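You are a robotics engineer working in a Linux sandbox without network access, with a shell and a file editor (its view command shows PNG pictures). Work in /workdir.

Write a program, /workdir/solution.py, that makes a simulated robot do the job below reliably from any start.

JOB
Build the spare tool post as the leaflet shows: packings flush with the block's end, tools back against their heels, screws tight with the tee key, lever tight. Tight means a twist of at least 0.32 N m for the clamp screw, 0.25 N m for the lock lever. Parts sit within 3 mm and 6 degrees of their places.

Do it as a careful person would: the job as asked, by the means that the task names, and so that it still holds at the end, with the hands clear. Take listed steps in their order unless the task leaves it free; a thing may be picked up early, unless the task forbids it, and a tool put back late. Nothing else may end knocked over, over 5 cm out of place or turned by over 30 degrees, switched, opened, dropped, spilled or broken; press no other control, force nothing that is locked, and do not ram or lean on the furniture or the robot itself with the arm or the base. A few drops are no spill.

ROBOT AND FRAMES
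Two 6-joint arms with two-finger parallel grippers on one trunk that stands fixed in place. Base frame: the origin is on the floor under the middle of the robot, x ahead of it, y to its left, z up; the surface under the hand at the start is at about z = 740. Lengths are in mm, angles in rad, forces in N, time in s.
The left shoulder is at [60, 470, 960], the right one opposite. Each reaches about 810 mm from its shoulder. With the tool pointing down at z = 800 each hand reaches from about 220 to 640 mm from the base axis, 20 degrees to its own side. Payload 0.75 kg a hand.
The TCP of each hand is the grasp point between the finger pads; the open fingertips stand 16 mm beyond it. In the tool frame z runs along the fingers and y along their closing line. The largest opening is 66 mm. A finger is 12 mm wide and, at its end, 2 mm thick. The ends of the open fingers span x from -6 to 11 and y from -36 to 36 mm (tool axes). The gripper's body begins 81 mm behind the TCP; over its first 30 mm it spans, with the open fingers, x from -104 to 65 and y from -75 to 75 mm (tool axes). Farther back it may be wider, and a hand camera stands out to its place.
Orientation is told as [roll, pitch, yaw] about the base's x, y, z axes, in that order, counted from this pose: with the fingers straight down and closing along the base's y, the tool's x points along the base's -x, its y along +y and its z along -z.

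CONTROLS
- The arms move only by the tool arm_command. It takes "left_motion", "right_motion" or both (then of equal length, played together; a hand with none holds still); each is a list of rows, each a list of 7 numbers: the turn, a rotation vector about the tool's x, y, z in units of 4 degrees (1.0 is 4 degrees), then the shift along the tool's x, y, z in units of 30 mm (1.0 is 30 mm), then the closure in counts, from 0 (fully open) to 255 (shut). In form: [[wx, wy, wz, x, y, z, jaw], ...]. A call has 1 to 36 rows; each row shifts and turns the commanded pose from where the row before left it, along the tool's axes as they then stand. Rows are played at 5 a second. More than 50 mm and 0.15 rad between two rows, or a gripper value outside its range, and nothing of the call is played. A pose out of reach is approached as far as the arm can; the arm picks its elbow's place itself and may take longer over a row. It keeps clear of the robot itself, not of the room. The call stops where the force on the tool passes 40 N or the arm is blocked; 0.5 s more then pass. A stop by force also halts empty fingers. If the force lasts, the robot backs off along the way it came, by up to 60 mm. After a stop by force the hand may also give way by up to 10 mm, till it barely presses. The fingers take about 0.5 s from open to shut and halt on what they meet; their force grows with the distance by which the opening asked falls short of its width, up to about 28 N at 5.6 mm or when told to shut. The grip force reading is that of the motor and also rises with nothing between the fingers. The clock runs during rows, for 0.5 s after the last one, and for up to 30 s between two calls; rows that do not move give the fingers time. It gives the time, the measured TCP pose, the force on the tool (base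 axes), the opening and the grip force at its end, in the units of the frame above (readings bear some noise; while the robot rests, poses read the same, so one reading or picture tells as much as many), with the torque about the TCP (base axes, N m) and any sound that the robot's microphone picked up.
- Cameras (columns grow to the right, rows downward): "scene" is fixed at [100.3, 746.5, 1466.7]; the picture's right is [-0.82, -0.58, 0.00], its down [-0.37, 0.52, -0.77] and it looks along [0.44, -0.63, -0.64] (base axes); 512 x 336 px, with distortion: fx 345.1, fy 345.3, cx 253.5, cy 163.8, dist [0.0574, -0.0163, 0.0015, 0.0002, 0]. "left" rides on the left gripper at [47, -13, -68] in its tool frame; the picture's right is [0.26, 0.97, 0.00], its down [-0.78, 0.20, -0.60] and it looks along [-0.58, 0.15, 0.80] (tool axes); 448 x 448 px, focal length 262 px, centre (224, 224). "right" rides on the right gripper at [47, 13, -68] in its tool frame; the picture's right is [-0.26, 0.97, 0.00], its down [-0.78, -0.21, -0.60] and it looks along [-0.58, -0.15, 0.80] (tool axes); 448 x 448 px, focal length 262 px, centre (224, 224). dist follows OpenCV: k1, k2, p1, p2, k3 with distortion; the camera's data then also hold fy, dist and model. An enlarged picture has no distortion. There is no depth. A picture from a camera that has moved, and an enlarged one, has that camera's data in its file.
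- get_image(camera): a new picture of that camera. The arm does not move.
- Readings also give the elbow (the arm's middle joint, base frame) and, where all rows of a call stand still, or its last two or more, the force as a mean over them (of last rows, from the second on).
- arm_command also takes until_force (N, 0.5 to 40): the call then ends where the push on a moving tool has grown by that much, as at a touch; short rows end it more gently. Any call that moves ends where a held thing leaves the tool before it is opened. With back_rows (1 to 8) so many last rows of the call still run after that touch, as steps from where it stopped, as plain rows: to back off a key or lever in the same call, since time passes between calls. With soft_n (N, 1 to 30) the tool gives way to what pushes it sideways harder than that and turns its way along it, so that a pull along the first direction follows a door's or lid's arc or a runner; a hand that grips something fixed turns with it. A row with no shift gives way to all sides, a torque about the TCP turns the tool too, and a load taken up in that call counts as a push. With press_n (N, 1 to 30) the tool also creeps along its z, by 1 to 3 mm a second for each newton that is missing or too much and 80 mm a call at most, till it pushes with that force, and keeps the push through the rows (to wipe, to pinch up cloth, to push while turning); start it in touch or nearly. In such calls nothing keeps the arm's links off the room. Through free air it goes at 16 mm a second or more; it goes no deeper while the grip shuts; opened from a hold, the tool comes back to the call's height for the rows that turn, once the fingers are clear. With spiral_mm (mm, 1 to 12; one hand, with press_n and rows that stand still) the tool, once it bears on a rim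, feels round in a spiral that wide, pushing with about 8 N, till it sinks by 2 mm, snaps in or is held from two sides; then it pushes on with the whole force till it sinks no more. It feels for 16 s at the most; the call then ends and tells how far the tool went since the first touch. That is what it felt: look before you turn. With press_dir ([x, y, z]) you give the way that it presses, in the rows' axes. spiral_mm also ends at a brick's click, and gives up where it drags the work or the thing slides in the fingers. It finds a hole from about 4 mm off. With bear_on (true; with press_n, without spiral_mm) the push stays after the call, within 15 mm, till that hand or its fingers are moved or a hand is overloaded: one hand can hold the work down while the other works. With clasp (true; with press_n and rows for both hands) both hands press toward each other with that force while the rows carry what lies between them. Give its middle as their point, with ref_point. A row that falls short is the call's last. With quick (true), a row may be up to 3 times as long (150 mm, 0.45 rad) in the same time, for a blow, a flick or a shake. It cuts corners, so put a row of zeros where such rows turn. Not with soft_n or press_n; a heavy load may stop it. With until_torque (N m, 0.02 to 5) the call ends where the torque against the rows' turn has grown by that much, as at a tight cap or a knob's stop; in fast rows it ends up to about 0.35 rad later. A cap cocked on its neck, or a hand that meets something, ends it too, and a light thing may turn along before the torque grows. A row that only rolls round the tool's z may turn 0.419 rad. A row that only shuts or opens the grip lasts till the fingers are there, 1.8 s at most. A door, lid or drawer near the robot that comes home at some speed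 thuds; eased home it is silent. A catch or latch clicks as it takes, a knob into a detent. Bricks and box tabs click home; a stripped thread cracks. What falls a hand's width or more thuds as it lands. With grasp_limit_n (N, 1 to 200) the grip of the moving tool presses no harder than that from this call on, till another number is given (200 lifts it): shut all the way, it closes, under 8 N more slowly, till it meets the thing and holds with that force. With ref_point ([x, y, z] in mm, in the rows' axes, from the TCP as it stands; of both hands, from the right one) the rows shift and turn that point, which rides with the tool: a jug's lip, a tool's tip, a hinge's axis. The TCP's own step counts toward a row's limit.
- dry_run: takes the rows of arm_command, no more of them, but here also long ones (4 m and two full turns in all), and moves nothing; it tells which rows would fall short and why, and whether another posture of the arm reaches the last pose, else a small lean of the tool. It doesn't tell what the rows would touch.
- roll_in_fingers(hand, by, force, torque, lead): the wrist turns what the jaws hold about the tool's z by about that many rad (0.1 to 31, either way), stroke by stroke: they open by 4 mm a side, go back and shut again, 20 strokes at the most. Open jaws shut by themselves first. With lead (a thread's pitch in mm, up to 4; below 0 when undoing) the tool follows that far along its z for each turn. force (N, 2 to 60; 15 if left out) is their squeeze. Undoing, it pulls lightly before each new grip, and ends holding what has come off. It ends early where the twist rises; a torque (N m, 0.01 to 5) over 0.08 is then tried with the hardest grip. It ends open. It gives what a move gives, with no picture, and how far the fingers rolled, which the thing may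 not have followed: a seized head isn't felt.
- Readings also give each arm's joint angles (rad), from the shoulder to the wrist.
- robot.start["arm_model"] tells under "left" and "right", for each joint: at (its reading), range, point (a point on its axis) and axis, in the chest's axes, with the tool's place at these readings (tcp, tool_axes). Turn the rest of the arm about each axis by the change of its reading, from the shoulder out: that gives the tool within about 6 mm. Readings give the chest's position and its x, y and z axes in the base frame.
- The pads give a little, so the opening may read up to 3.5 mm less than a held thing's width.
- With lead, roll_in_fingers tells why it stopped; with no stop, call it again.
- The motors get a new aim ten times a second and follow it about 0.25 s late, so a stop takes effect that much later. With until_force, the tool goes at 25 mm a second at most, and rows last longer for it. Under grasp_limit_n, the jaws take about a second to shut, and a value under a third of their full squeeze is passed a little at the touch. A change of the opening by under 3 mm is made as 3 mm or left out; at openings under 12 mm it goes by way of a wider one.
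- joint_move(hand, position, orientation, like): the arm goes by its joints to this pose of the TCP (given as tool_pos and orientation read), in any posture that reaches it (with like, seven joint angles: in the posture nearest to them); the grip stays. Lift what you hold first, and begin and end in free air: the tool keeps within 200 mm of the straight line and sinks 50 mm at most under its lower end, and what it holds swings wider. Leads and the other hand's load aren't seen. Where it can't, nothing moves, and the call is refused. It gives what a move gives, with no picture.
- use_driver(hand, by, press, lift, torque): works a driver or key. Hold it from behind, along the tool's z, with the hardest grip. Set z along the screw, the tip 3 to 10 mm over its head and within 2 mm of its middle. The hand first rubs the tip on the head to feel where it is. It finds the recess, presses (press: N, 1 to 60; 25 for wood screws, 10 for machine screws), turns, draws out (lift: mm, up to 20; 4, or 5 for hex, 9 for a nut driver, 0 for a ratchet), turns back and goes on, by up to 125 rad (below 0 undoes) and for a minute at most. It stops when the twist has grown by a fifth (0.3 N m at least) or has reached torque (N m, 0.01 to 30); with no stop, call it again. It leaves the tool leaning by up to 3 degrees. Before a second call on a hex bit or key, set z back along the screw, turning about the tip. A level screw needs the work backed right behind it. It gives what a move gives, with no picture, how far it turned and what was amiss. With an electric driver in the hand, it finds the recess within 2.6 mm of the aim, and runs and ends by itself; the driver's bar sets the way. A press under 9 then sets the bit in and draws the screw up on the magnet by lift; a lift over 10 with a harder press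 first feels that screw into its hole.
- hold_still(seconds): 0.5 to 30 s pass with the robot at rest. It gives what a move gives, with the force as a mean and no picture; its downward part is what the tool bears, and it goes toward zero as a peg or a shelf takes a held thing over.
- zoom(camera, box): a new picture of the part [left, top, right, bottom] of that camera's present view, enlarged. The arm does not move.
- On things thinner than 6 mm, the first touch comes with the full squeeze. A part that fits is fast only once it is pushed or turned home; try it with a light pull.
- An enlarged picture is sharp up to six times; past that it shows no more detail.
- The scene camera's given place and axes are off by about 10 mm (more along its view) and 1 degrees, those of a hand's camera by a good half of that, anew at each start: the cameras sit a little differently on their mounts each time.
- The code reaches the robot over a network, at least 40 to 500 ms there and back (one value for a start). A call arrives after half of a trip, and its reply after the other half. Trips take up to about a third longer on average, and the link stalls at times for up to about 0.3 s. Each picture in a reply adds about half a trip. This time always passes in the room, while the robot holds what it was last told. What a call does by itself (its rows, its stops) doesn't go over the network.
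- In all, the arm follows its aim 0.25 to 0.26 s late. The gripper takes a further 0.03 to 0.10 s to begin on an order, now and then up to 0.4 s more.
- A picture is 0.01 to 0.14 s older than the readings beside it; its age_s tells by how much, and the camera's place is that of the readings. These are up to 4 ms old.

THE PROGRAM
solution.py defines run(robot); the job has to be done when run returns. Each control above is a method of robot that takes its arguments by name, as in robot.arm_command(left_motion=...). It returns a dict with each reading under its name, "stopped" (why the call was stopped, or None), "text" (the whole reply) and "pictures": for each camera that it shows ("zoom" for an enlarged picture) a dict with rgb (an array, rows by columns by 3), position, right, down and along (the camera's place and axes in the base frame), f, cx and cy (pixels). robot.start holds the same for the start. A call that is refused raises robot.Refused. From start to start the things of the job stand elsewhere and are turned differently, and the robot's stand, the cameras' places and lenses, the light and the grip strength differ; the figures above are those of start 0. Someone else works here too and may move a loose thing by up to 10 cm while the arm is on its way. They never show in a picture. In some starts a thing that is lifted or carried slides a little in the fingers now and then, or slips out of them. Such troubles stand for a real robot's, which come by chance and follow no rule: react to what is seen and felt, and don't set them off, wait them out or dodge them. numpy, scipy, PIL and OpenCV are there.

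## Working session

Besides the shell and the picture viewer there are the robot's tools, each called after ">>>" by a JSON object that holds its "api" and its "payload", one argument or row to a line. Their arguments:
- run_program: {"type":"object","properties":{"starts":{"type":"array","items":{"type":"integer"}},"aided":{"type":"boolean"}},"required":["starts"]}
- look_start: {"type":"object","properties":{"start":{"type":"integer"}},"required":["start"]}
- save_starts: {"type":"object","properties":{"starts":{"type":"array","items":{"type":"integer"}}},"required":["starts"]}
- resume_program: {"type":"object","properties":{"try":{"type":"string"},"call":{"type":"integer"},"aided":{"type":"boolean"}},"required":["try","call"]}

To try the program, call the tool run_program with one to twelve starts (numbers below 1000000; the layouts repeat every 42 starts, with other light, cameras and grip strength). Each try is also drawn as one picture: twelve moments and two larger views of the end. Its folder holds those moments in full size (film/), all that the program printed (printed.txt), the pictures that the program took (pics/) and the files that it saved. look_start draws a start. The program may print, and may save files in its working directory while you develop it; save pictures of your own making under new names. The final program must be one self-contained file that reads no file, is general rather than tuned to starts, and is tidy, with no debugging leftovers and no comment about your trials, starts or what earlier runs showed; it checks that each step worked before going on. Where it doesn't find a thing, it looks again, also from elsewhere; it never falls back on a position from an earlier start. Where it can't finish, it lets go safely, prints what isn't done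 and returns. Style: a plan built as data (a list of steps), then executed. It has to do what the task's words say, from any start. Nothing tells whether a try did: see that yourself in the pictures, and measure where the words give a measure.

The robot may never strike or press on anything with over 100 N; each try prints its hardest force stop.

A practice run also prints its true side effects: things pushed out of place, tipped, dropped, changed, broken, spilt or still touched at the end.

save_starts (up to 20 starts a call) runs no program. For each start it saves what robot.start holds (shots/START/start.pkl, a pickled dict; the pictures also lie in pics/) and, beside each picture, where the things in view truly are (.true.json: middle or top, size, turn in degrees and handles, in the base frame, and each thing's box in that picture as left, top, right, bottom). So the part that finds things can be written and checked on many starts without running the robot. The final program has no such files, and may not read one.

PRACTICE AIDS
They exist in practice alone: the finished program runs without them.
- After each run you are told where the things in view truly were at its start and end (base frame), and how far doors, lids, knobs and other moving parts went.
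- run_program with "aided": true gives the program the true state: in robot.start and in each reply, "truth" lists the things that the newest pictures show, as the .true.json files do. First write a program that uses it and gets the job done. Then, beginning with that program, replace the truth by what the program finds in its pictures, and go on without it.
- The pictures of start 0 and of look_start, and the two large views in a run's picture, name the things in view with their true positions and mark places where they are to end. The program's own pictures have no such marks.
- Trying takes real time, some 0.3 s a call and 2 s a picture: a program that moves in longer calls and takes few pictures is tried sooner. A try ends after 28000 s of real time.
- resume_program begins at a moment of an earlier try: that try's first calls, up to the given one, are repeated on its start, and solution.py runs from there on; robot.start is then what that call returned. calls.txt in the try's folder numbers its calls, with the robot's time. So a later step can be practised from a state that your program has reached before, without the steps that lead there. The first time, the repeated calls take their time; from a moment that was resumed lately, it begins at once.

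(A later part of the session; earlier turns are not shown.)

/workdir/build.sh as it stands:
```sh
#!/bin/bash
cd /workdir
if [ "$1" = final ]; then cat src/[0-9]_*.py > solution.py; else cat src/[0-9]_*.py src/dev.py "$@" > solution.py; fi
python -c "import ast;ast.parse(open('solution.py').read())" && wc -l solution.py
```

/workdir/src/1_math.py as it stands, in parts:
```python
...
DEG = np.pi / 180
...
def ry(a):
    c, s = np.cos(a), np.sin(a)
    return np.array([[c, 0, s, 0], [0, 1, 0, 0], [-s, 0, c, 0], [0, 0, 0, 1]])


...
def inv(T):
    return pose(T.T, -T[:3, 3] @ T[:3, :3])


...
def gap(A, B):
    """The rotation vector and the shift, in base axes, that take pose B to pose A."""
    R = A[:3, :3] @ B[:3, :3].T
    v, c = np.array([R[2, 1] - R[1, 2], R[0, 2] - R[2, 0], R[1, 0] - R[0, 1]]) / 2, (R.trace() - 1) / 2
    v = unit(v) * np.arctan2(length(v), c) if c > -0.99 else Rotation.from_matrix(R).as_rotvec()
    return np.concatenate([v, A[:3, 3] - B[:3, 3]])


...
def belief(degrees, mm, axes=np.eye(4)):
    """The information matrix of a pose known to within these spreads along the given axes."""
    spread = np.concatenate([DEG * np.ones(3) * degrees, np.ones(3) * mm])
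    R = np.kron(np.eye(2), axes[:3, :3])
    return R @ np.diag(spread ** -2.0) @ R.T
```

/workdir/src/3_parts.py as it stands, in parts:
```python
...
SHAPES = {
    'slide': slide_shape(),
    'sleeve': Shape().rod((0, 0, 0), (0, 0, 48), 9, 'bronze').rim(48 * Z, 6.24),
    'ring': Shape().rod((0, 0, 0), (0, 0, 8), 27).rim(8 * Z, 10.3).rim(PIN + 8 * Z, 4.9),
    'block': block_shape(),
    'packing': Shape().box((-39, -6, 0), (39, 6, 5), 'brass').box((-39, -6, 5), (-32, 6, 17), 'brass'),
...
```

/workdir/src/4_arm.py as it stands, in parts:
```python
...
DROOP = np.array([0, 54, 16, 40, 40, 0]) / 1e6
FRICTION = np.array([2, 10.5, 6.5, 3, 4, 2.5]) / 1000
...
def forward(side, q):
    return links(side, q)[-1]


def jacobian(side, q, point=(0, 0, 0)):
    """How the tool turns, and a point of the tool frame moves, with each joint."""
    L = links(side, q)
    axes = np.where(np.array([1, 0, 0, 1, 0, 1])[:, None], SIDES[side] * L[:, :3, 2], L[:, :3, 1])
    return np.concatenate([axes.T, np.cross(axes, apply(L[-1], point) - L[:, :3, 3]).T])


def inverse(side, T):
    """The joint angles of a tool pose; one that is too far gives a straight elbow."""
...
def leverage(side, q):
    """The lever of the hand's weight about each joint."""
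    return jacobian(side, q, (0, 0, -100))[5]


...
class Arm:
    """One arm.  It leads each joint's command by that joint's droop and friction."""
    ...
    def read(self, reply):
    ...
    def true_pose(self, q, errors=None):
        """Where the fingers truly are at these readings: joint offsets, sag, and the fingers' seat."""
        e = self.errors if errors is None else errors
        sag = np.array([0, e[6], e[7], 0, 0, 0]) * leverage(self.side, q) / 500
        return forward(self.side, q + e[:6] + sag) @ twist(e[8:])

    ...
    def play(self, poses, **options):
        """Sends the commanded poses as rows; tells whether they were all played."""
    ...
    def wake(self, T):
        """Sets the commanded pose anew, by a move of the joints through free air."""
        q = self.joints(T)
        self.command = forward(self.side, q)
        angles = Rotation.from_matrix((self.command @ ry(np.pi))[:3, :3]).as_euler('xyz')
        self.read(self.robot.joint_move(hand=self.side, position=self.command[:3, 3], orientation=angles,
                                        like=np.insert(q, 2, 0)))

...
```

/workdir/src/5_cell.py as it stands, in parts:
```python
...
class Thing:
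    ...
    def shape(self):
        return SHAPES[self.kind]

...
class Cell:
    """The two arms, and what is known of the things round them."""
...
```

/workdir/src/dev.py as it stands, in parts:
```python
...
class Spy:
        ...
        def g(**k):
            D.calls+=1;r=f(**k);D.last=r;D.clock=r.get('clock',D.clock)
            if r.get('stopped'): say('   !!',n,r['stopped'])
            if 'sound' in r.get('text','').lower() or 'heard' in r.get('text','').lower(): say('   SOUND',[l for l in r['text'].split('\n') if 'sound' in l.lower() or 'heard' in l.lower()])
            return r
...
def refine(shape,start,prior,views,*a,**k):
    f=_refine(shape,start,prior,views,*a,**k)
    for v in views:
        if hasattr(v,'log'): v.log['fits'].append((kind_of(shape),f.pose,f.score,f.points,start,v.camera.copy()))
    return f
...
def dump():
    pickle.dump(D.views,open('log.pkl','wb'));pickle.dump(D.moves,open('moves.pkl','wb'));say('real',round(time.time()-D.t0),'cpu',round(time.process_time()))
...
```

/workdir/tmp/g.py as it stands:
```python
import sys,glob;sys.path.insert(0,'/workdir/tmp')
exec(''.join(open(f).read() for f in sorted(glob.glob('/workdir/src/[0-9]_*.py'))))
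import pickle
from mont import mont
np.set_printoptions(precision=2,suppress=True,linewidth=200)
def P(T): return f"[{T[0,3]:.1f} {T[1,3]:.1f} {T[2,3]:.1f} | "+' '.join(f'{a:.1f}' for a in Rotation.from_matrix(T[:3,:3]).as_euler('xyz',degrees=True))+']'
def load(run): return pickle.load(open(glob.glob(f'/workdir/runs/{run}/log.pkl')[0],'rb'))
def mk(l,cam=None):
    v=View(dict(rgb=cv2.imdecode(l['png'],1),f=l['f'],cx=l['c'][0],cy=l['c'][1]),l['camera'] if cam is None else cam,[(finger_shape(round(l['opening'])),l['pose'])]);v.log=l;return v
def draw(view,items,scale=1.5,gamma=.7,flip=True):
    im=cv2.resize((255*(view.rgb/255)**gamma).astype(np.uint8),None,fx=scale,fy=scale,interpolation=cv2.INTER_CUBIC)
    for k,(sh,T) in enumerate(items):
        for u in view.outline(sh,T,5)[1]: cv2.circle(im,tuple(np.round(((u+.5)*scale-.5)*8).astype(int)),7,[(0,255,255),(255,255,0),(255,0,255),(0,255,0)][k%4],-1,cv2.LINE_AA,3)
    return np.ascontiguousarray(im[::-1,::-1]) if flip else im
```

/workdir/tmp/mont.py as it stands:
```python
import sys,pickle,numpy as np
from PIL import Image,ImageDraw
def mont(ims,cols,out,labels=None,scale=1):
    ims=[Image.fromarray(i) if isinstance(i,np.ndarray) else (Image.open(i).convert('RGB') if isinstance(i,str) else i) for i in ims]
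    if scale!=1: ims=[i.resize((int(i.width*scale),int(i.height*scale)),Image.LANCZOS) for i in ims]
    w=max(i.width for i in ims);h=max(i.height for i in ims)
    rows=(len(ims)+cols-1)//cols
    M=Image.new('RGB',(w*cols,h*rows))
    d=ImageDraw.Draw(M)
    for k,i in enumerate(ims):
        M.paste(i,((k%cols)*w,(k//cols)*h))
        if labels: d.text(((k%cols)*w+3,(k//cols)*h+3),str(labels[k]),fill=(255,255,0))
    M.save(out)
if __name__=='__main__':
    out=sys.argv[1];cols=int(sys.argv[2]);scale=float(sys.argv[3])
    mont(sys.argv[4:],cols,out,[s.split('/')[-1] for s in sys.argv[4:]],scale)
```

>>> {"api": "run_program", "payload": {
  "starts": [1],
  "aided": true
}}

```text
start 1: the program ran to its end; ended at 48 s after 33 calls; force stops 0; side effects: none; picture: runs/015_start1/film.png
truly, at the start (base frame, mm): bronze pivot sleeve middle [318.0, 27.0, 764.0], turned 170.0 degrees; seating ring middle [374.0, -84.0, 744.0], turned 79.0 degrees; slotted tool block middle [363.0, 148.0, 761.0], turned 24.0 degrees; heeled packing middle [421.0, 425.0, 748.0], turned 73.0 degrees; green lathe tool middle [731.0, 282.0, 746.0], turned -29.0 degrees; heeled packing middle [339.0, 325.0, 748.0], turned 136.0 degrees; green lathe tool middle [503.0, 311.0, 746.0], turned -60.0 degrees; tall post collar middle [328.0, -252.0, 754.0], turned 21.0 degrees; brass thrust washer middle [373.0, -180.0, 762.0], turned -55.0 degrees; clamp screw middle [504.0, -311.0, 745.0], turned -159.0 degrees; clamp screw middle [460.0, -343.0, 745.0], turned -81.0 degrees; clamp screw middle [345.0, -383.0, 745.0], turned 144.0 degrees; clamp screw middle [412.0, -492.0, 745.0], turned -95.0 degrees; lock lever middle [601.0, -270.0, 751.0], turned 164.0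 degrees; packing rest middle [400.0, 310.0, 747.0], turned -90.0 degrees; washer peg middle [373.0, -180.0, 752.0], turned -55.0 degrees
truly, at the end (base frame, mm): bronze pivot sleeve middle [318.0, 27.0, 764.0], turned 170.0 degrees; seating ring middle [374.0, -84.0, 744.0], turned 79.0 degrees; slotted tool block middle [363.0, 148.0, 761.0], turned 24.0 degrees; heeled packing middle [421.0, 425.0, 748.0], turned 73.0 degrees; green lathe tool middle [731.0, 282.0, 746.0], turned -29.0 degrees; heeled packing middle [339.0, 325.0, 748.0], turned 136.0 degrees; green lathe tool middle [503.0, 311.0, 746.0], turned -60.0 degrees; tall post collar middle [328.0, -252.0, 754.0], turned 21.0 degrees; brass thrust washer middle [373.0, -180.0, 762.0], turned -55.0 degrees; clamp screw middle [504.0, -311.0, 745.0], turned -159.0 degrees; clamp screw middle [460.0, -343.0, 745.0], turned -81.0 degrees; clamp screw middle [345.0, -383.0, 745.0], turned 144.0 degrees; clamp screw middle [412.0, -492.0, 745.0], turned -95.0 degrees; lock lever middle [601.0, -270.0, 751.0], turned 164.0 degrees; washer peg middle [373.0, -180.0, 752.0], turned -55.0 degrees; packing rest middle [400.0, 310.0, 747.0], turned -90.0 degrees
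```

```bash
cd /workdir; cut -c1-230 runs/015_start1/log.txt | head -50; tail -3 runs/015_start1/calls.txt | cut -c1-400
```

```text
   3    24s 0 cmd [  0.00   0.00   0.00   0.00   0.00   0.00] q [  0.00   0.00   0.00   0.00   0.00   0.00] tau [ -0.42   0.32  -0.27  -0.09  -0.33   0.01]
   4    25s hold cmd [  0.00   0.00   0.00   0.00   0.00   0.00] q [ -0.00  -0.11  -0.05   0.00   0.03   0.00] tau [  0.46   0.47  -0.06   0.07  -0.18  -0.04]
   5    26s hold cmd [  0.00   0.00   0.00   0.00   0.00   0.00] q [ -0.00  -0.11  -0.05   0.00   0.03   0.00] tau [  0.32  -0.34  -0.60   0.05  -0.36  -0.02]
   6    27s j2 cmd [  0.00  -0.00   1.00   0.00  -0.00  -0.00] q [ -0.00  -0.23  -0.11   0.00   0.06   0.00] tau [  0.02   0.23  -0.51   0.06  -0.53   0.04]
   7    28s j2 cmd [  0.00  -0.00   2.00   0.00  -0.00  -0.00] q [  0.17  -0.72   0.49   0.03   0.00   0.04] tau [ -0.16  -0.64  -1.41  -0.01  -0.87   0.03]
   8    28s j2 cmd [  0.00  -0.00   3.00   0.00  -0.00  -0.00] q [  0.05  -0.65   0.60   0.00   0.02   0.01] tau [ -0.94  -1.33  -2.12  -0.17  -1.20   0.02]
   9    29s j2 cmd [ -0.00  -0.00   4.00   0.00  -0.00  -0.00] q [  0.22  -0.62   0.76   0.04   0.08   0.05] tau [ -0.19  -1.09  -1.92   0.02  -1.12   0.04]
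  10    30s j2 cmd [  0.00  -0.00   5.00   0.00  -0.00  -0.00] q [ -0.13  -1.00   7.05   0.05  -1.27   0.00] tau [  0.02  -0.22  -1.35   0.04  -0.98   0.00]
  11    31s j2 cmd [ -0.00   0.00   4.00  -0.00   0.00   0.00] q [  0.05  -1.08   7.15   0.09  -1.18   0.04] tau [ -0.01   0.13  -0.45   0.02  -0.47   0.01]
  12    32s j2 cmd [  0.00   0.00   3.00  -0.00   0.00   0.00] q [ -0.02  -1.24   5.32   0.07   1.78   0.04] tau [  0.14   2.14   3.00  -0.02   1.59  -0.01]
  13    32s j2 cmd [ -0.00   0.00   2.00  -0.00   0.00   0.00] q [  0.17  -1.13   3.74   0.14   4.31   0.13] tau [ -0.10   1.38   2.41  -0.04   1.36   0.01]
  14    34s j2 cmd [  0.00   0.00   1.00  -0.00   0.00   0.00] q [  0.08  -1.42  -0.01   0.07   5.52   0.08] tau [  0.13   1.89   2.87   0.01   1.56   0.01]
  15    34s j2 cmd [ -0.00   0.00  -0.00  -0.00   0.00   0.00] q [  0.16  -1.09  -4.33   0.06   7.27   0.12] tau [ -0.28   1.61   2.65  -0.09   1.50   0.02]
  16    35s j4 cmd [  0.00  -0.00   0.00   0.00   1.00  -0.00] q [  0.11  -1.30  -4.65   0.06   7.21   0.12] tau [ -0.09   1.57   2.72  -0.09   1.57  -0.01]
  17    36s j4 cmd [  0.00  -0.00   0.00   0.00   2.00  -0.00] q [  0.11  -1.53  -4.76   0.06   7.27   0.12] tau [ -0.75   1.05   1.97  -0.16   1.13   0.04]
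  18    37s j4 cmd [  0.00  -0.00   0.00   0.00   3.00  -0.00] q [  0.10  -1.11  -6.50   0.05   9.19   0.13] tau [ -0.07  -0.34  -0.97   0.03  -0.65   0.00]
  19    37s j4 cmd [  0.00  -0.00   0.00   0.00   4.00  -0.00] q [  0.11  -1.76  -4.87   0.06   7.33   0.12] tau [ -0.51  -0.59  -1.18  -0.08  -0.72   0.03]
  20    38s j4 cmd [  0.00  -0.00   0.00   0.00   5.00  -0.00] q [  0.21  -1.77  -4.67   0.02   7.45  -0.35] tau [  0.49  -0.07  -0.75   0.19  -0.55   0.07]
  21    39s j4 cmd [ -0.00   0.00  -0.00  -0.00   4.00   0.00] q [  0.34  -1.73  -4.72   0.05   7.40  -0.32] tau [  0.76  -0.48  -0.96   0.24  -0.58   0.02]
  22    40s j4 cmd [ -0.00   0.00  -0.00  -0.00   3.00   0.00] q [  0.59  -1.74  -4.51  -0.26   7.50  -0.20] tau [ -0.33  -0.94  -1.23  -0.05  -0.66  -0.00]
  23    41s j4 cmd [ -0.00   0.00  -0.00  -0.00   2.00   0.00] q [  0.59  -1.74  -4.51  -0.26   7.50  -0.20] tau [ -0.19  -0.20  -0.76  -0.04  -0.54  -0.02]
  24    41s j4 cmd [ -0.00   0.00  -0.00  -0.00   1.00   0.00] q [  0.59  -1.74  -4.51  -0.26   7.50  -0.20] tau [ -0.08   0.28   1.02  -0.05   0.73  -0.01]
  25    42s j4 cmd [ -0.00   0.00  -0.00  -0.00   0.00   0.00] q [  0.59  -1.86  -4.56  -0.26   7.53  -0.20] tau [  0.34   0.72   1.20   0.06   0.71  -0.01]
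  26    43s j1 cmd [  0.00  10.00   0.00   0.00  -0.00  -0.00] q [  0.57  -1.71  -4.81  -0.27   4.13   0.22] tau [  0.33  -0.09   0.57   0.12   0.57   0.02]
  27    44s j1 cmd [ -0.00   0.00  -0.00  -0.00   0.00   0.00] q [  0.78  -1.64  -3.94  -0.65   3.87   1.22] tau [  0.28  -0.97  -2.20   0.13  -1.35   0.02]
  28    44s j1 cmd [  0.00 -10.00  -0.00  -0.00   0.00   0.00] q [  0.86  -1.61  -4.63  -0.58   6.18   1.52] tau [ -0.60  -0.09  -1.38  -0.14  -0.97  -0.01]
  29    45s j1 cmd [ -0.00  -0.00   0.00   0.00  -0.00  -0.00] q [  0.88  -1.94  -1.69  -0.64   0.12   1.43] tau [  0.12  -0.04  -0.55   0.05  -0.45   0.00]
  30    46s j1 cmd [  0.00  10.00   0.00   0.00  -0.00  -0.00] q [  0.88  -1.94  -1.69  -0.64   0.12   1.43] tau [ -0.12  -0.89  -0.80  -0.02  -0.21   0.00]
  31    47s j1 cmd [ -0.00   0.00  -0.00  -0.00   0.00   0.00] q [  0.80  -1.80  -2.10   0.04   6.85   0.04] tau [ -0.68   1.76   2.65  -0.20   1.44  -0.02]
  32    48s j1 cmd [  0.00 -10.00  -0.00  -0.00   0.00   0.00] q [  0.74  -1.48  -4.11   0.03   8.69   0.05] tau [ -0.06   2.03   2.43  -0.07   1.16  -0.02]
  33    48s j1 cmd [ -0.00  -0.00   0.00   0.00  -0.00  -0.00] q [  1.01  -1.43  -3.53  -0.25   1.95   0.02] tau [ -0.24  -0.42  -0.74  -0.06  -0.44   0.02]
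  33    48s clock: 48.5
left_tool_pos: [657.3, 259.2, 1005.5]
left_orientation: [-0.066, -0.639, -0.27]
left_contact_force: [2.3, -0.5, 0.9]
left_ft_torque: [0.04, 0.03, 0.05]
left_opening: 65.9
left_grasp_force: 0.0
left_joint angles: [0.33, 0.581, 0.0, 1.031, 0.04, 0.89, 0.021]
left_elbow: [263.1, 401.0, 1178.1]
right_tool_pos: [307.9, -175.8, 1101.6]
right_orientation: [-0.009, 0.005, 0.002]
right_contact_force: [-1.3, -0.5, 0.9]
right_ft_torque: [0.03, 0.03, 0.01]
right_opening: 65.9
right_grasp_force: 0.0
right_joint angles: [0.871, 0.106, 0.0, 1.3, -0.002, 1.747, 0.869]
right_elbow: [118.0, -400.0, 1252.0]
left joints allow a turn about the tool's z of: [2.967, -2.967]
chest position: [-0.1, -0.2, 960.1]
31 46.9 s arm_command
32 47.7 s arm_command
33 48.5 s arm_command
```

```bash
cd /workdir; cat > exp/x3.py <<'E'
def experiment(robot):
    c=Cell(robot);out=[]
    a=c.arms[0];q=np.array([.3,.3,1.6,0.1,.85,0]);a.wake(forward(a.side,q));d=np.array([1,1,-1,1,1,1])
    for mode in range(6):
        if mode%2: d=-d
        elif mode: d=-d
        q=q+d*.06;a.play([forward('left',q)])
        for k in range(14):
            n=[1,1,4,4,1,1][mode];st=[.013,.013,.013,.013,.031,.031][mode]
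            if mode==4 and k==0: pass
            a.play([forward('left',q+d*st*(i+1)/n) for i in range(n)]+[forward('left',q+d*st)]*(mode%2*3));q=q+d*st
            out.append((mode,q.copy(),a.q.copy(),d.copy()))
    pickle.dump(out,open('out.pkl','wb'))
E
./build.sh exp/x3.py
```

```text
920 solution.py
```

>>> {"api": "run_program", "payload": {
  "starts": [1],
  "aided": true
}}

```text
start 1: the program ran to its end; ended at 115 s after 91 calls; force stops 0; side effects: none; picture: runs/016_start1/film.png
truly, at the start (base frame, mm): bronze pivot sleeve middle [318.0, 27.0, 764.0], turned 170.0 degrees; seating ring middle [374.0, -84.0, 744.0], turned 79.0 degrees; slotted tool block middle [363.0, 148.0, 761.0], turned 24.0 degrees; heeled packing middle [421.0, 425.0, 748.0], turned 73.0 degrees; green lathe tool middle [731.0, 282.0, 746.0], turned -29.0 degrees; heeled packing middle [339.0, 325.0, 748.0], turned 136.0 degrees; green lathe tool middle [503.0, 311.0, 746.0], turned -60.0 degrees; tall post collar middle [328.0, -252.0, 754.0], turned 21.0 degrees; brass thrust washer middle [373.0, -180.0, 762.0], turned -55.0 degrees; clamp screw middle [504.0, -311.0, 745.0], turned -159.0 degrees; clamp screw middle [460.0, -343.0, 745.0], turned -81.0 degrees; clamp screw middle [345.0, -383.0, 745.0], turned 144.0 degrees; clamp screw middle [412.0, -492.0, 745.0], turned -95.0 degrees; lock lever middle [601.0, -270.0, 751.0], turned 164.0 degrees; packing rest middle [400.0, 310.0, 747.0], turned -90.0 degrees; washer peg middle [373.0, -180.0, 752.0], turned -55.0 degrees
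truly, at the end (base frame, mm): bronze pivot sleeve middle [318.0, 27.0, 764.0], turned 170.0 degrees; seating ring middle [374.0, -84.0, 744.0], turned 79.0 degrees; slotted tool block middle [363.0, 148.0, 761.0], turned 24.0 degrees; heeled packing middle [421.0, 425.0, 748.0], turned 73.0 degrees; green lathe tool middle [731.0, 282.0, 746.0], turned -29.0 degrees; heeled packing middle [339.0, 325.0, 748.0], turned 136.0 degrees; green lathe tool middle [503.0, 311.0, 746.0], turned -60.0 degrees; tall post collar middle [328.0, -252.0, 754.0], turned 21.0 degrees; brass thrust washer middle [373.0, -180.0, 762.0], turned -55.0 degrees; clamp screw middle [504.0, -311.0, 745.0], turned -159.0 degrees; clamp screw middle [460.0, -343.0, 745.0], turned -81.0 degrees; clamp screw middle [345.0, -383.0, 745.0], turned 144.0 degrees; clamp screw middle [412.0, -492.0, 745.0], turned -95.0 degrees; lock lever middle [601.0, -270.0, 751.0], turned 164.0 degrees; packing rest middle [400.0, 310.0, 747.0], turned -90.0 degrees; washer peg middle [373.0, -180.0, 752.0], turned -55.0 degrees
```

```bash
cd /workdir; python - <<'E'
exec(open('tmp/g.py').read())
np.set_printoptions(precision=1,formatter={'float':lambda x:f'{x:5.1f}'})
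O=pickle.load(open('runs/016_start1/out.pkl','rb'))
for mode in range(6):
    E=np.array([q-(c-DROOP*leverage('left',c)-d*(FRICTION+.42*abs(DROOP*leverage('left',c)))) for m,c,q,d in O if m==mode])
    C=np.array([jacobian('left',c)@e for (m,c,q,d),e in zip([o for o in O if o[0]==mode],E-E.mean(0))])*[1000,1000,1000,1,1,1]
    print(mode,'mean',E.mean(0)*1000,'std',E.std(0)*1000,'cart',C.std(0))
    if mode in(0,3):
        for e,cc in zip(E,C): print('    ',e*1000,cc)
E
```

```text
0 mean [ -1.1  -3.5   0.2  -2.8   1.3   0.9] std [  1.7   1.9   2.8   2.2   2.8   3.1] cart [  1.7   1.8   1.9   0.4   0.6   0.5]
     [  1.5  -1.7  -0.6  -5.0  -0.1   2.9] [  1.4  -0.5  -1.2  -0.0  -1.0  -0.6]
     [ -0.5  -1.0  -2.7  -4.1   2.3  -0.9] [  1.7  -0.3  -2.8   0.4  -0.3  -0.4]
     [ -0.5  -0.3  -4.1  -2.6   4.9  -2.3] [  1.2   1.7  -4.2   0.2  -0.5  -0.4]
     [ -2.7  -3.4   1.0  -1.8   3.5   0.9] [  0.2   3.3   1.5  -0.3   0.8  -0.4]
     [ -0.8  -1.6  -2.4  -4.9   3.1   3.8] [  1.7   1.1   1.4   0.3   0.0  -0.3]
     [  0.6  -4.4   3.7  -1.6  -1.3   2.6] [ -1.1   1.1   0.8  -0.9  -0.7  -0.6]
     [ -1.9  -4.3   2.9  -2.6  -2.2  -1.3] [ -0.3  -2.0  -0.4   0.2   0.4  -0.3]
     [  0.1  -3.3   1.2  -5.1   2.2   2.7] [  2.6   1.5  -0.5  -0.6   0.0  -0.6]
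     [ -4.6  -6.8   4.7   3.1  -0.9  -6.3] [ -4.6  -0.5  -0.8   0.0   1.0   0.6]
     [ -3.3  -3.4  -2.0  -1.2   5.3  -1.8] [ -0.7   1.5  -0.9   0.3   0.7   0.6]
     [ -2.4  -4.2  -1.3  -1.9   3.1   0.6] [ -1.1   0.0   0.7   0.4   0.3   0.8]
     [ -1.5  -4.4  -1.1  -2.7   2.4   2.7] [ -0.8  -0.2   1.9   0.3   0.0   0.8]
     [ -0.4  -6.8   4.9  -3.9  -5.4   2.6] [ -1.0  -4.4   2.6   0.1  -0.0   0.4]
     [  1.3  -3.1  -2.1  -5.6   0.7   6.7] [  1.1  -1.3   2.4   0.0  -0.9   0.3]
1 mean [  0.3  -0.1   1.2  -1.8   2.1  -2.5] std [  1.3   1.7   2.9   1.9   3.8   3.7] cart [  1.7   2.1   2.0   0.3   0.6   0.8]
2 mean [ -0.7  -0.8  -0.2  -0.3  -1.7   0.0] std [  1.4   1.8   3.3   2.7   3.3   2.5] cart [  2.1   2.0   1.9   0.5   0.4   0.4]
3 mean [ -0.2   0.8  -0.4  -1.0   1.6  -2.5] std [  1.1   1.8   3.6   2.8   4.0   2.6] cart [  2.3   2.2   1.5   0.4   0.4   0.5]
     [ -0.5   2.2  -2.3  -2.7   3.8   1.7] [  1.5   2.0   3.1   0.2   0.3  -0.2]
     [ -0.7  -0.0   2.9  -1.3  -4.0  -3.7] [ -0.5  -3.3   0.6   0.4   0.3  -0.4]
     [  2.1   2.9  -3.7  -6.4   5.5   1.4] [  4.8   1.3  -1.3  -0.2  -0.4  -0.3]
     [ -1.5   3.4  -5.7  -0.4   8.1  -4.7] [  0.8   3.1  -1.9   0.4   0.3   0.2]
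     [  0.2   2.1  -3.3   2.6   3.5  -6.5] [ -2.5   0.5  -3.4   0.1  -0.9   0.4]
     [  0.2   0.3   3.2   1.2  -3.0  -3.3] [ -2.1  -0.9   0.5  -0.3  -0.4  -0.6]
     [ -1.9   1.5   0.3   3.3   1.7  -6.3] [ -2.4   2.0  -0.5  -0.1   0.2  -0.5]
     [ -1.0   0.3  -0.3   1.4   3.5  -3.5] [ -1.5   2.0   0.4  -0.3   0.1   0.2]
     [ -1.0   2.1  -0.4  -1.9   3.3  -4.0] [  2.1   2.1  -1.2  -0.1   0.6  -0.8]
     [  0.6  -2.6   5.7  -0.5  -5.2  -2.2] [ -1.6  -3.7   0.5  -0.5  -0.2   0.1]
     [ -0.8  -1.3   1.8   1.7  -1.7  -3.2] [ -3.2  -2.4   1.2   0.1  -0.1   0.6]
     [ -0.1   1.9  -4.2  -4.5   5.6  -0.3] [  2.7   0.6   0.3   0.4   0.3   0.5]
     [ -0.4   1.6  -4.8  -3.5   4.6  -1.2] [  1.5  -1.1   0.2   0.8   0.2   0.9]
     [  1.8  -2.5   5.0  -3.6  -3.0   0.9] [  0.6  -2.5   0.7  -0.8  -0.4   0.0]
4 mean [ -1.4  -2.3   2.1  -2.5  -3.0  -3.6] std [  1.2   2.5   4.3   2.1   2.5   2.9] cart [  1.9   0.9   2.1   0.6   0.7   0.4]
5 mean [  0.5   0.5   2.5  -1.8  -0.4  -1.0] std [  1.6   3.4   4.6   2.2   3.1   3.6] cart [  1.7   2.0   2.0   0.9   0.5   0.8]
```

```bash
cd /workdir; python - <<'E'
exec(open('tmp/g.py').read())
O=pickle.load(open('runs/016_start1/out.pkl','rb'))
E=np.array([q-(c-DROOP*leverage('left',c)-d*(FRICTION+.42*abs(DROOP*leverage('left',c)))) for m,c,q,d in O])
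for m in range(6): E[14*m:14*m+14]-=E[14*m:14*m+14].mean(0)
Ts=[forward('left',c) for m,c,q,d in O];Ta=[forward('left',o[1]+e) for o,e in zip(O,E)]
def test(name,f):
    A=np.array([f(T) for T in Ts]);R=np.array([f(T) for T in Ta])-A
    for k in range(A.shape[1]):
        sc=np.ptp(A[:,k]);fr=np.linspace(2,3000,60000)/sc
        s=abs(np.exp(2j*np.pi*np.outer(fr,A[:,k]))@R[:,k])/len(A)/R[:,k].std()
        print(name,k,'period %.5f'%(1/fr[s.argmax()]),round(s.max(),2),'kurt',round((R[:,k]**4).mean()/R[:,k].var()**2,1),'lag1',round(np.corrcoef(R[1:,k],R[:-1,k])[0,1],2))
test('pos',lambda T:T[:3,3]);test('rpy',lambda T:Rotation.from_matrix((T@ry(np.pi))[:3,:3]).as_euler('xyz'))
test('q',lambda T:inverse('left',T))
E
```

```text
pos 0 period 0.10609 0.35 kurt 4.4 lag1 0.31
pos 1 period 0.14909 0.31 kurt 2.4 lag1 0.25
pos 2 period 41.25610 0.39 kurt 3.1 lag1 0.44
rpy 0 period 0.00027 0.32 kurt 2.9 lag1 0.02
rpy 1 period 0.00046 0.39 kurt 3.0 lag1 0.04
rpy 2 period 0.00015 0.37 kurt 2.5 lag1 0.23
q 0 period 0.00019 0.26 kurt 2.8 lag1 0.11
q 1 period 0.00017 0.41 kurt 4.2 lag1 0.43
q 2 period 0.00020 0.31 kurt 3.4 lag1 0.2
q 3 period 0.00059 0.29 kurt 2.9 lag1 0.05
q 4 period 0.00120 0.32 kurt 2.4 lag1 -0.03
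q 5 period 0.00042 0.31 kurt 2.6 lag1 0.21
```

```bash
cd /workdir; cat > tmp/cal.py <<'E'
exec(open('tmp/g.py').read())
np.set_printoptions(precision=1,formatter={'float':lambda x:f'{x:5.2f}'})
ims=[]
for s in (0,1,3):
    L=[l for l in load(f'013_start{s}') if l['tag']=='calib'];S=pickle.load(open(f'runs/013_start{s}/state_survey.pkl','rb'));sl=S['things'][0]['pose']
    for l in L:
        a=Arm.__new__(Arm);a.__dict__.update(S['arms'][l['side']=='right']);T=a.true_pose(l['q']);l['pose']=T
        v=mk(l,T@a.lens);f=refine(SHAPES['slide'],sl,belief(2,8),[v],widths=(3,2,1.3,1,1))
        best=max(l['fits'],key=lambda f:f[2]);old=v.camera@inv(best[5])@best[1]
        sd=np.sqrt(np.diag(np.linalg.inv(f.information)))/np.r_[[DEG]*3,1,1,1]
        print(s,l['side'][0],'%.2f %.2f'%(best[2],f.score),f.points,gap(old,sl)/np.r_[[DEG]*3,1,1,1],gap(f.pose,sl)/np.r_[[DEG]*3,1,1,1],'sd',sd[[0,1,3,5]])
        if s==1 and len(ims)<6: ims.append(draw(v,[(SHAPES['slide'],f.pose)],1.2))
mont(ims,3,'tmp/m.png')
E
python tmp/cal.py
```

```text
0 l 0.78 0.78 260 [ 0.08  0.13  0.05  0.38  0.39 -1.34] [ 0.06  0.12  0.05  0.39  0.39 -1.36] sd [ 0.36  0.75  0.96  1.23]
0 l 0.80 0.78 357 [-0.11 -0.11 -0.05 -0.17 -0.24  0.00] [-0.15 -0.24  0.01 -0.19 -0.18  0.02] sd [ 0.24  0.38  0.37  0.66]
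0 l 0.83 0.83 317 [ 0.00  0.16 -0.02  0.22 -0.40 -0.10] [-0.01  0.16 -0.04  0.24 -0.46 -0.19] sd [ 0.24  0.23  0.22  0.59]
0 l 0.78 0.79 328 [ 0.05 -0.17 -0.07 -0.41  0.64 -0.24] [ 0.06 -0.14 -0.07 -0.44  0.64 -0.21] sd [ 0.23  0.43  0.41  0.71]
0 l 0.82 0.82 329 [ 0.04  0.04  0.00 -0.01  0.06 -0.41] [ 0.06  0.04  0.02 -0.03  0.06 -0.36] sd [ 0.25  0.26  0.25  0.66]
0 l 0.80 0.80 329 [ 0.02 -0.15 -0.06  0.32 -0.44 -0.51] [ 0.03 -0.19 -0.06  0.30 -0.45 -0.49] sd [ 0.26  0.47  0.44  0.59]
0 l 0.84 0.83 419 [-0.08 -0.53 -0.20  0.46 -0.37  0.74] [-0.08 -0.54 -0.20  0.47 -0.38  0.73] sd [ 0.17  0.36  0.33  0.37]
0 l 0.81 0.81 382 [-0.19 -0.09  0.05 -0.03  0.59  0.02] [-0.18 -0.08  0.05 -0.04  0.60  0.05] sd [ 0.18  0.21  0.21  0.41]
0 l 0.82 0.83 396 [-0.06 -0.11  0.03 -0.12  0.09  0.33] [-0.04 -0.12  0.05 -0.18  0.13  0.39] sd [ 0.15  0.27  0.24  0.41]
0 r 0.73 0.72 263 [ 0.02 -0.06  0.03  0.76 -0.20 -1.00] [ 0.02  0.05  0.04  0.72 -0.17 -0.96] sd [ 0.45  0.83  0.94  1.20]
0 r 0.78 0.78 340 [-0.09  0.20  0.03  0.22  0.12 -0.68] [-0.03  0.13  0.06  0.19  0.08 -0.60] sd [ 0.35  0.38  0.35  0.65]
0 r 0.77 0.77 322 [ 0.17 -0.20  0.20 -0.15  0.11  0.42] [ 0.18 -0.22  0.20 -0.17  0.11  0.43] sd [ 0.24  0.49  0.45  0.61]
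0 r 0.85 0.85 266 [ 0.05 -0.17 -0.00  0.16  0.12 -0.75] [ 0.07 -0.18  0.00  0.14  0.12 -0.71] sd [ 0.40  0.26  0.27  0.71]
0 r 0.78 0.77 326 [ 0.20 -0.07  0.18  0.00 -0.23 -0.05] [ 0.22 -0.20  0.23  0.02 -0.24 -0.06] sd [ 0.25  0.45  0.41  0.74]
0 r 0.80 0.80 245 [ 0.31 -0.12 -0.01  0.12  0.67 -0.91] [ 0.30 -0.12 -0.02  0.12  0.66 -0.90] sd [ 0.32  0.26  0.23  0.64]
0 r 0.86 0.86 210 [ 0.15 -0.02 -0.03  0.14  0.00  0.81] [ 0.16 -0.03 -0.03  0.15  0.02  0.80] sd [ 0.30  0.26  0.23  0.47]
0 r 0.80 0.80 316 [ 0.26 -0.35  0.23 -0.45 -0.03  0.36] [ 0.27 -0.34  0.23 -0.44 -0.04  0.37] sd [ 0.26  0.43  0.40  0.46]
0 r 0.80 0.80 371 [-0.16  0.31 -0.06 -0.44 -0.14  0.10] [-0.15  0.30 -0.05 -0.45 -0.14  0.11] sd [ 0.27  0.26  0.21  0.39]
1 l 0.69 0.68 240 [-0.31 -0.35  0.35 -0.46  0.17 -0.04] [-0.19 -0.15  0.27 -0.56  0.11  0.17] sd [ 0.42  0.65  1.01  1.60]
1 l 0.73 0.73 352 [-0.33 -0.66  0.07 -0.25  0.60 -0.82] [-0.33 -0.66  0.08 -0.26  0.60 -0.80] sd [ 0.29  0.39  0.36  0.74]
1 l 0.73 0.73 314 [ 0.29  0.07 -0.03  0.14 -0.90 -0.32] [ 0.44  0.12 -0.02  0.18 -1.22 -0.31] sd [ 0.28  0.22  0.20  0.66]
1 l 0.73 0.73 325 [-0.10 -0.73  0.07 -0.26 -0.21  0.40] [-0.11 -0.67  0.07 -0.28 -0.20  0.42] sd [ 0.23  0.42  0.41  0.74]
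1 l 0.75 0.75 362 [ 0.32  0.24  0.06  0.06 -0.45 -0.92] [ 0.37  0.27  0.06  0.09 -0.58 -0.95] sd [ 0.29  0.25  0.23  0.71]
1 l 0.74 0.74 323 [ 0.02 -0.55  0.01 -0.32 -0.12  0.21] [ 0.02 -0.57  0.02 -0.34 -0.12  0.23] sd [ 0.23  0.48  0.46  0.63]
1 l 0.76 0.76 427 [ 0.04 -0.65  0.01 -0.35  0.30  0.60] [ 0.04 -0.64  0.01 -0.35  0.28  0.60] sd [ 0.18  0.35  0.34  0.40]
1 l 0.76 0.76 393 [ 0.11  0.03 -0.06  0.14  0.21  0.31] [ 0.10  0.03 -0.06  0.14  0.21  0.30] sd [ 0.21  0.20  0.19  0.45]
1 l 0.78 0.78 379 [ 0.01 -0.39  0.04 -0.04  0.04  0.21] [ 0.01 -0.40  0.03 -0.04  0.04  0.18] sd [ 0.18  0.27  0.24  0.46]
1 r 0.70 0.69 268 [ 0.08  0.09  0.03 -0.06  0.61 -0.09] [ 0.10 -0.04  0.08 -0.03  0.58 -0.08] sd [ 0.34  0.69  0.74  1.11]
1 r 0.72 0.73 310 [-0.16 -0.10 -0.22  0.48 -0.33 -0.84] [ 0.19 -0.29 -0.08  0.19 -0.40 -0.14] sd [ 0.29  0.37  0.33  0.73]
1 r 0.74 0.73 331 [ 0.07 -0.10  0.09 -0.38  0.15  0.64] [ 0.09 -0.24  0.10 -0.40  0.14  0.70] sd [ 0.21  0.42  0.40  0.68]
1 r 0.79 0.79 220 [-0.22  0.01 -0.29  0.46  0.68 -1.91] [-0.16 -0.00 -0.27  0.43  0.65 -1.83] sd [ 0.43  0.27  0.25  0.89]
1 r 0.73 0.73 320 [ 0.18 -0.34  0.32 -0.40  0.18  0.15] [ 0.19 -0.41  0.31 -0.42  0.18  0.20] sd [ 0.24  0.45  0.42  0.74]
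1 r 0.82 0.82 187 [-0.37  0.12 -0.10  0.49  2.19 -3.52] [-0.37  0.14 -0.04  0.51  2.30 -3.60] sd [ 0.47  0.26  0.24  0.95]
1 r 0.86 0.86 224 [ 0.05 -0.24 -0.26 -0.20  0.01 -0.04] [ 0.08 -0.24 -0.26 -0.19  0.05 -0.06] sd [ 0.36  0.26  0.20  0.42]
1 r 0.76 0.76 391 [ 0.12 -0.45  0.15 -0.08 -0.46  0.54] [ 0.11 -0.45  0.15 -0.07 -0.46  0.53] sd [ 0.20  0.37  0.34  0.40]
1 r 0.77 0.77 297 [-0.11  0.28 -0.11 -0.06 -0.08  0.29] [-0.11  0.28 -0.11 -0.06 -0.08  0.30] sd [ 0.27  0.30  0.24  0.44]
3 l 0.75 0.75 262 [-0.26  0.61 -0.27  0.79  0.26 -1.02] [-0.20  0.47 -0.21  0.70  0.23 -0.93] sd [ 0.43  0.66  0.67  1.06]
3 l 0.83 0.83 346 [ 0.00 -0.22  0.07  0.05  0.14  0.46] [ 0.00 -0.20  0.08  0.07  0.14  0.38] sd [ 0.25  0.38  0.34  0.73]
3 l 0.83 0.83 361 [-0.01  0.20 -0.08 -0.04 -0.48 -0.61] [-0.01  0.21 -0.07 -0.05 -0.47 -0.61] sd [ 0.26  0.24  0.22  0.66]
3 l 0.79 0.79 308 [-0.16 -0.04  0.05 -0.13 -0.05  0.37] [-0.16 -0.10  0.05 -0.12 -0.04  0.36] sd [ 0.25  0.42  0.35  0.75]
3 l 0.81 0.81 331 [ 0.03  0.17 -0.11  0.18 -0.07 -0.81] [ 0.04  0.17 -0.11  0.17 -0.08 -0.81] sd [ 0.28  0.25  0.21  0.79]
3 l 0.79 0.80 331 [-0.03  0.04 -0.00 -0.11  0.20  0.04] [-0.02  0.05  0.00 -0.13  0.20  0.06] sd [ 0.25  0.42  0.38  0.65]
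3 l 0.82 0.82 312 [ 0.04 -0.16 -0.01 -0.03 -0.16  0.08] [ 0.04 -0.16 -0.01 -0.03 -0.16  0.08] sd [ 0.20  0.41  0.38  0.43]
3 l 0.77 0.77 430 [-0.08 -0.20  0.11  0.05 -0.21 -0.41] [-0.09 -0.22  0.10  0.11 -0.26 -0.50] sd [ 0.20  0.23  0.24  0.45]
3 l 0.79 0.80 436 [ 0.10  0.05  0.10 -0.20  0.17  0.42] [ 0.09  0.04  0.10 -0.22  0.20  0.43] sd [ 0.17  0.27  0.24  0.41]
3 r 0.76 0.73 172 [-0.30  0.62 -0.07 -0.69 -0.45  0.44] [ 0.08  0.05  0.04  0.01 -0.14 -0.42] sd [ 0.82  1.11  1.12  1.84]
3 r 0.76 0.76 283 [-0.02  0.20 -0.02  0.04 -0.02  0.45] [ 0.02  0.11 -0.01  0.01 -0.02  0.46] sd [ 0.36  0.36  0.34  0.65]
3 r 0.77 0.77 318 [ 0.17 -0.35  0.19 -0.02 -0.07 -0.11] [ 0.20 -0.40  0.21 -0.07 -0.07 -0.06] sd [ 0.30  0.48  0.48  0.57]
3 r 0.85 0.85 194 [ 0.36 -0.14  0.00  0.14  0.68 -0.83] [ 0.32 -0.21 -0.05  0.16  0.62 -0.81] sd [ 0.29  0.27  0.22  0.49]
3 r 0.78 0.79 281 [ 0.14 -0.30  0.16 -0.02  0.17  0.38] [ 0.13 -0.28  0.16 -0.02  0.18  0.40] sd [ 0.27  0.39  0.33  0.41]
3 r 0.83 0.82 334 [-0.23  0.19 -0.25 -0.06 -0.16  0.21] [-0.25  0.19 -0.25 -0.07 -0.16  0.22] sd [ 0.23  0.23  0.19  0.36]
```

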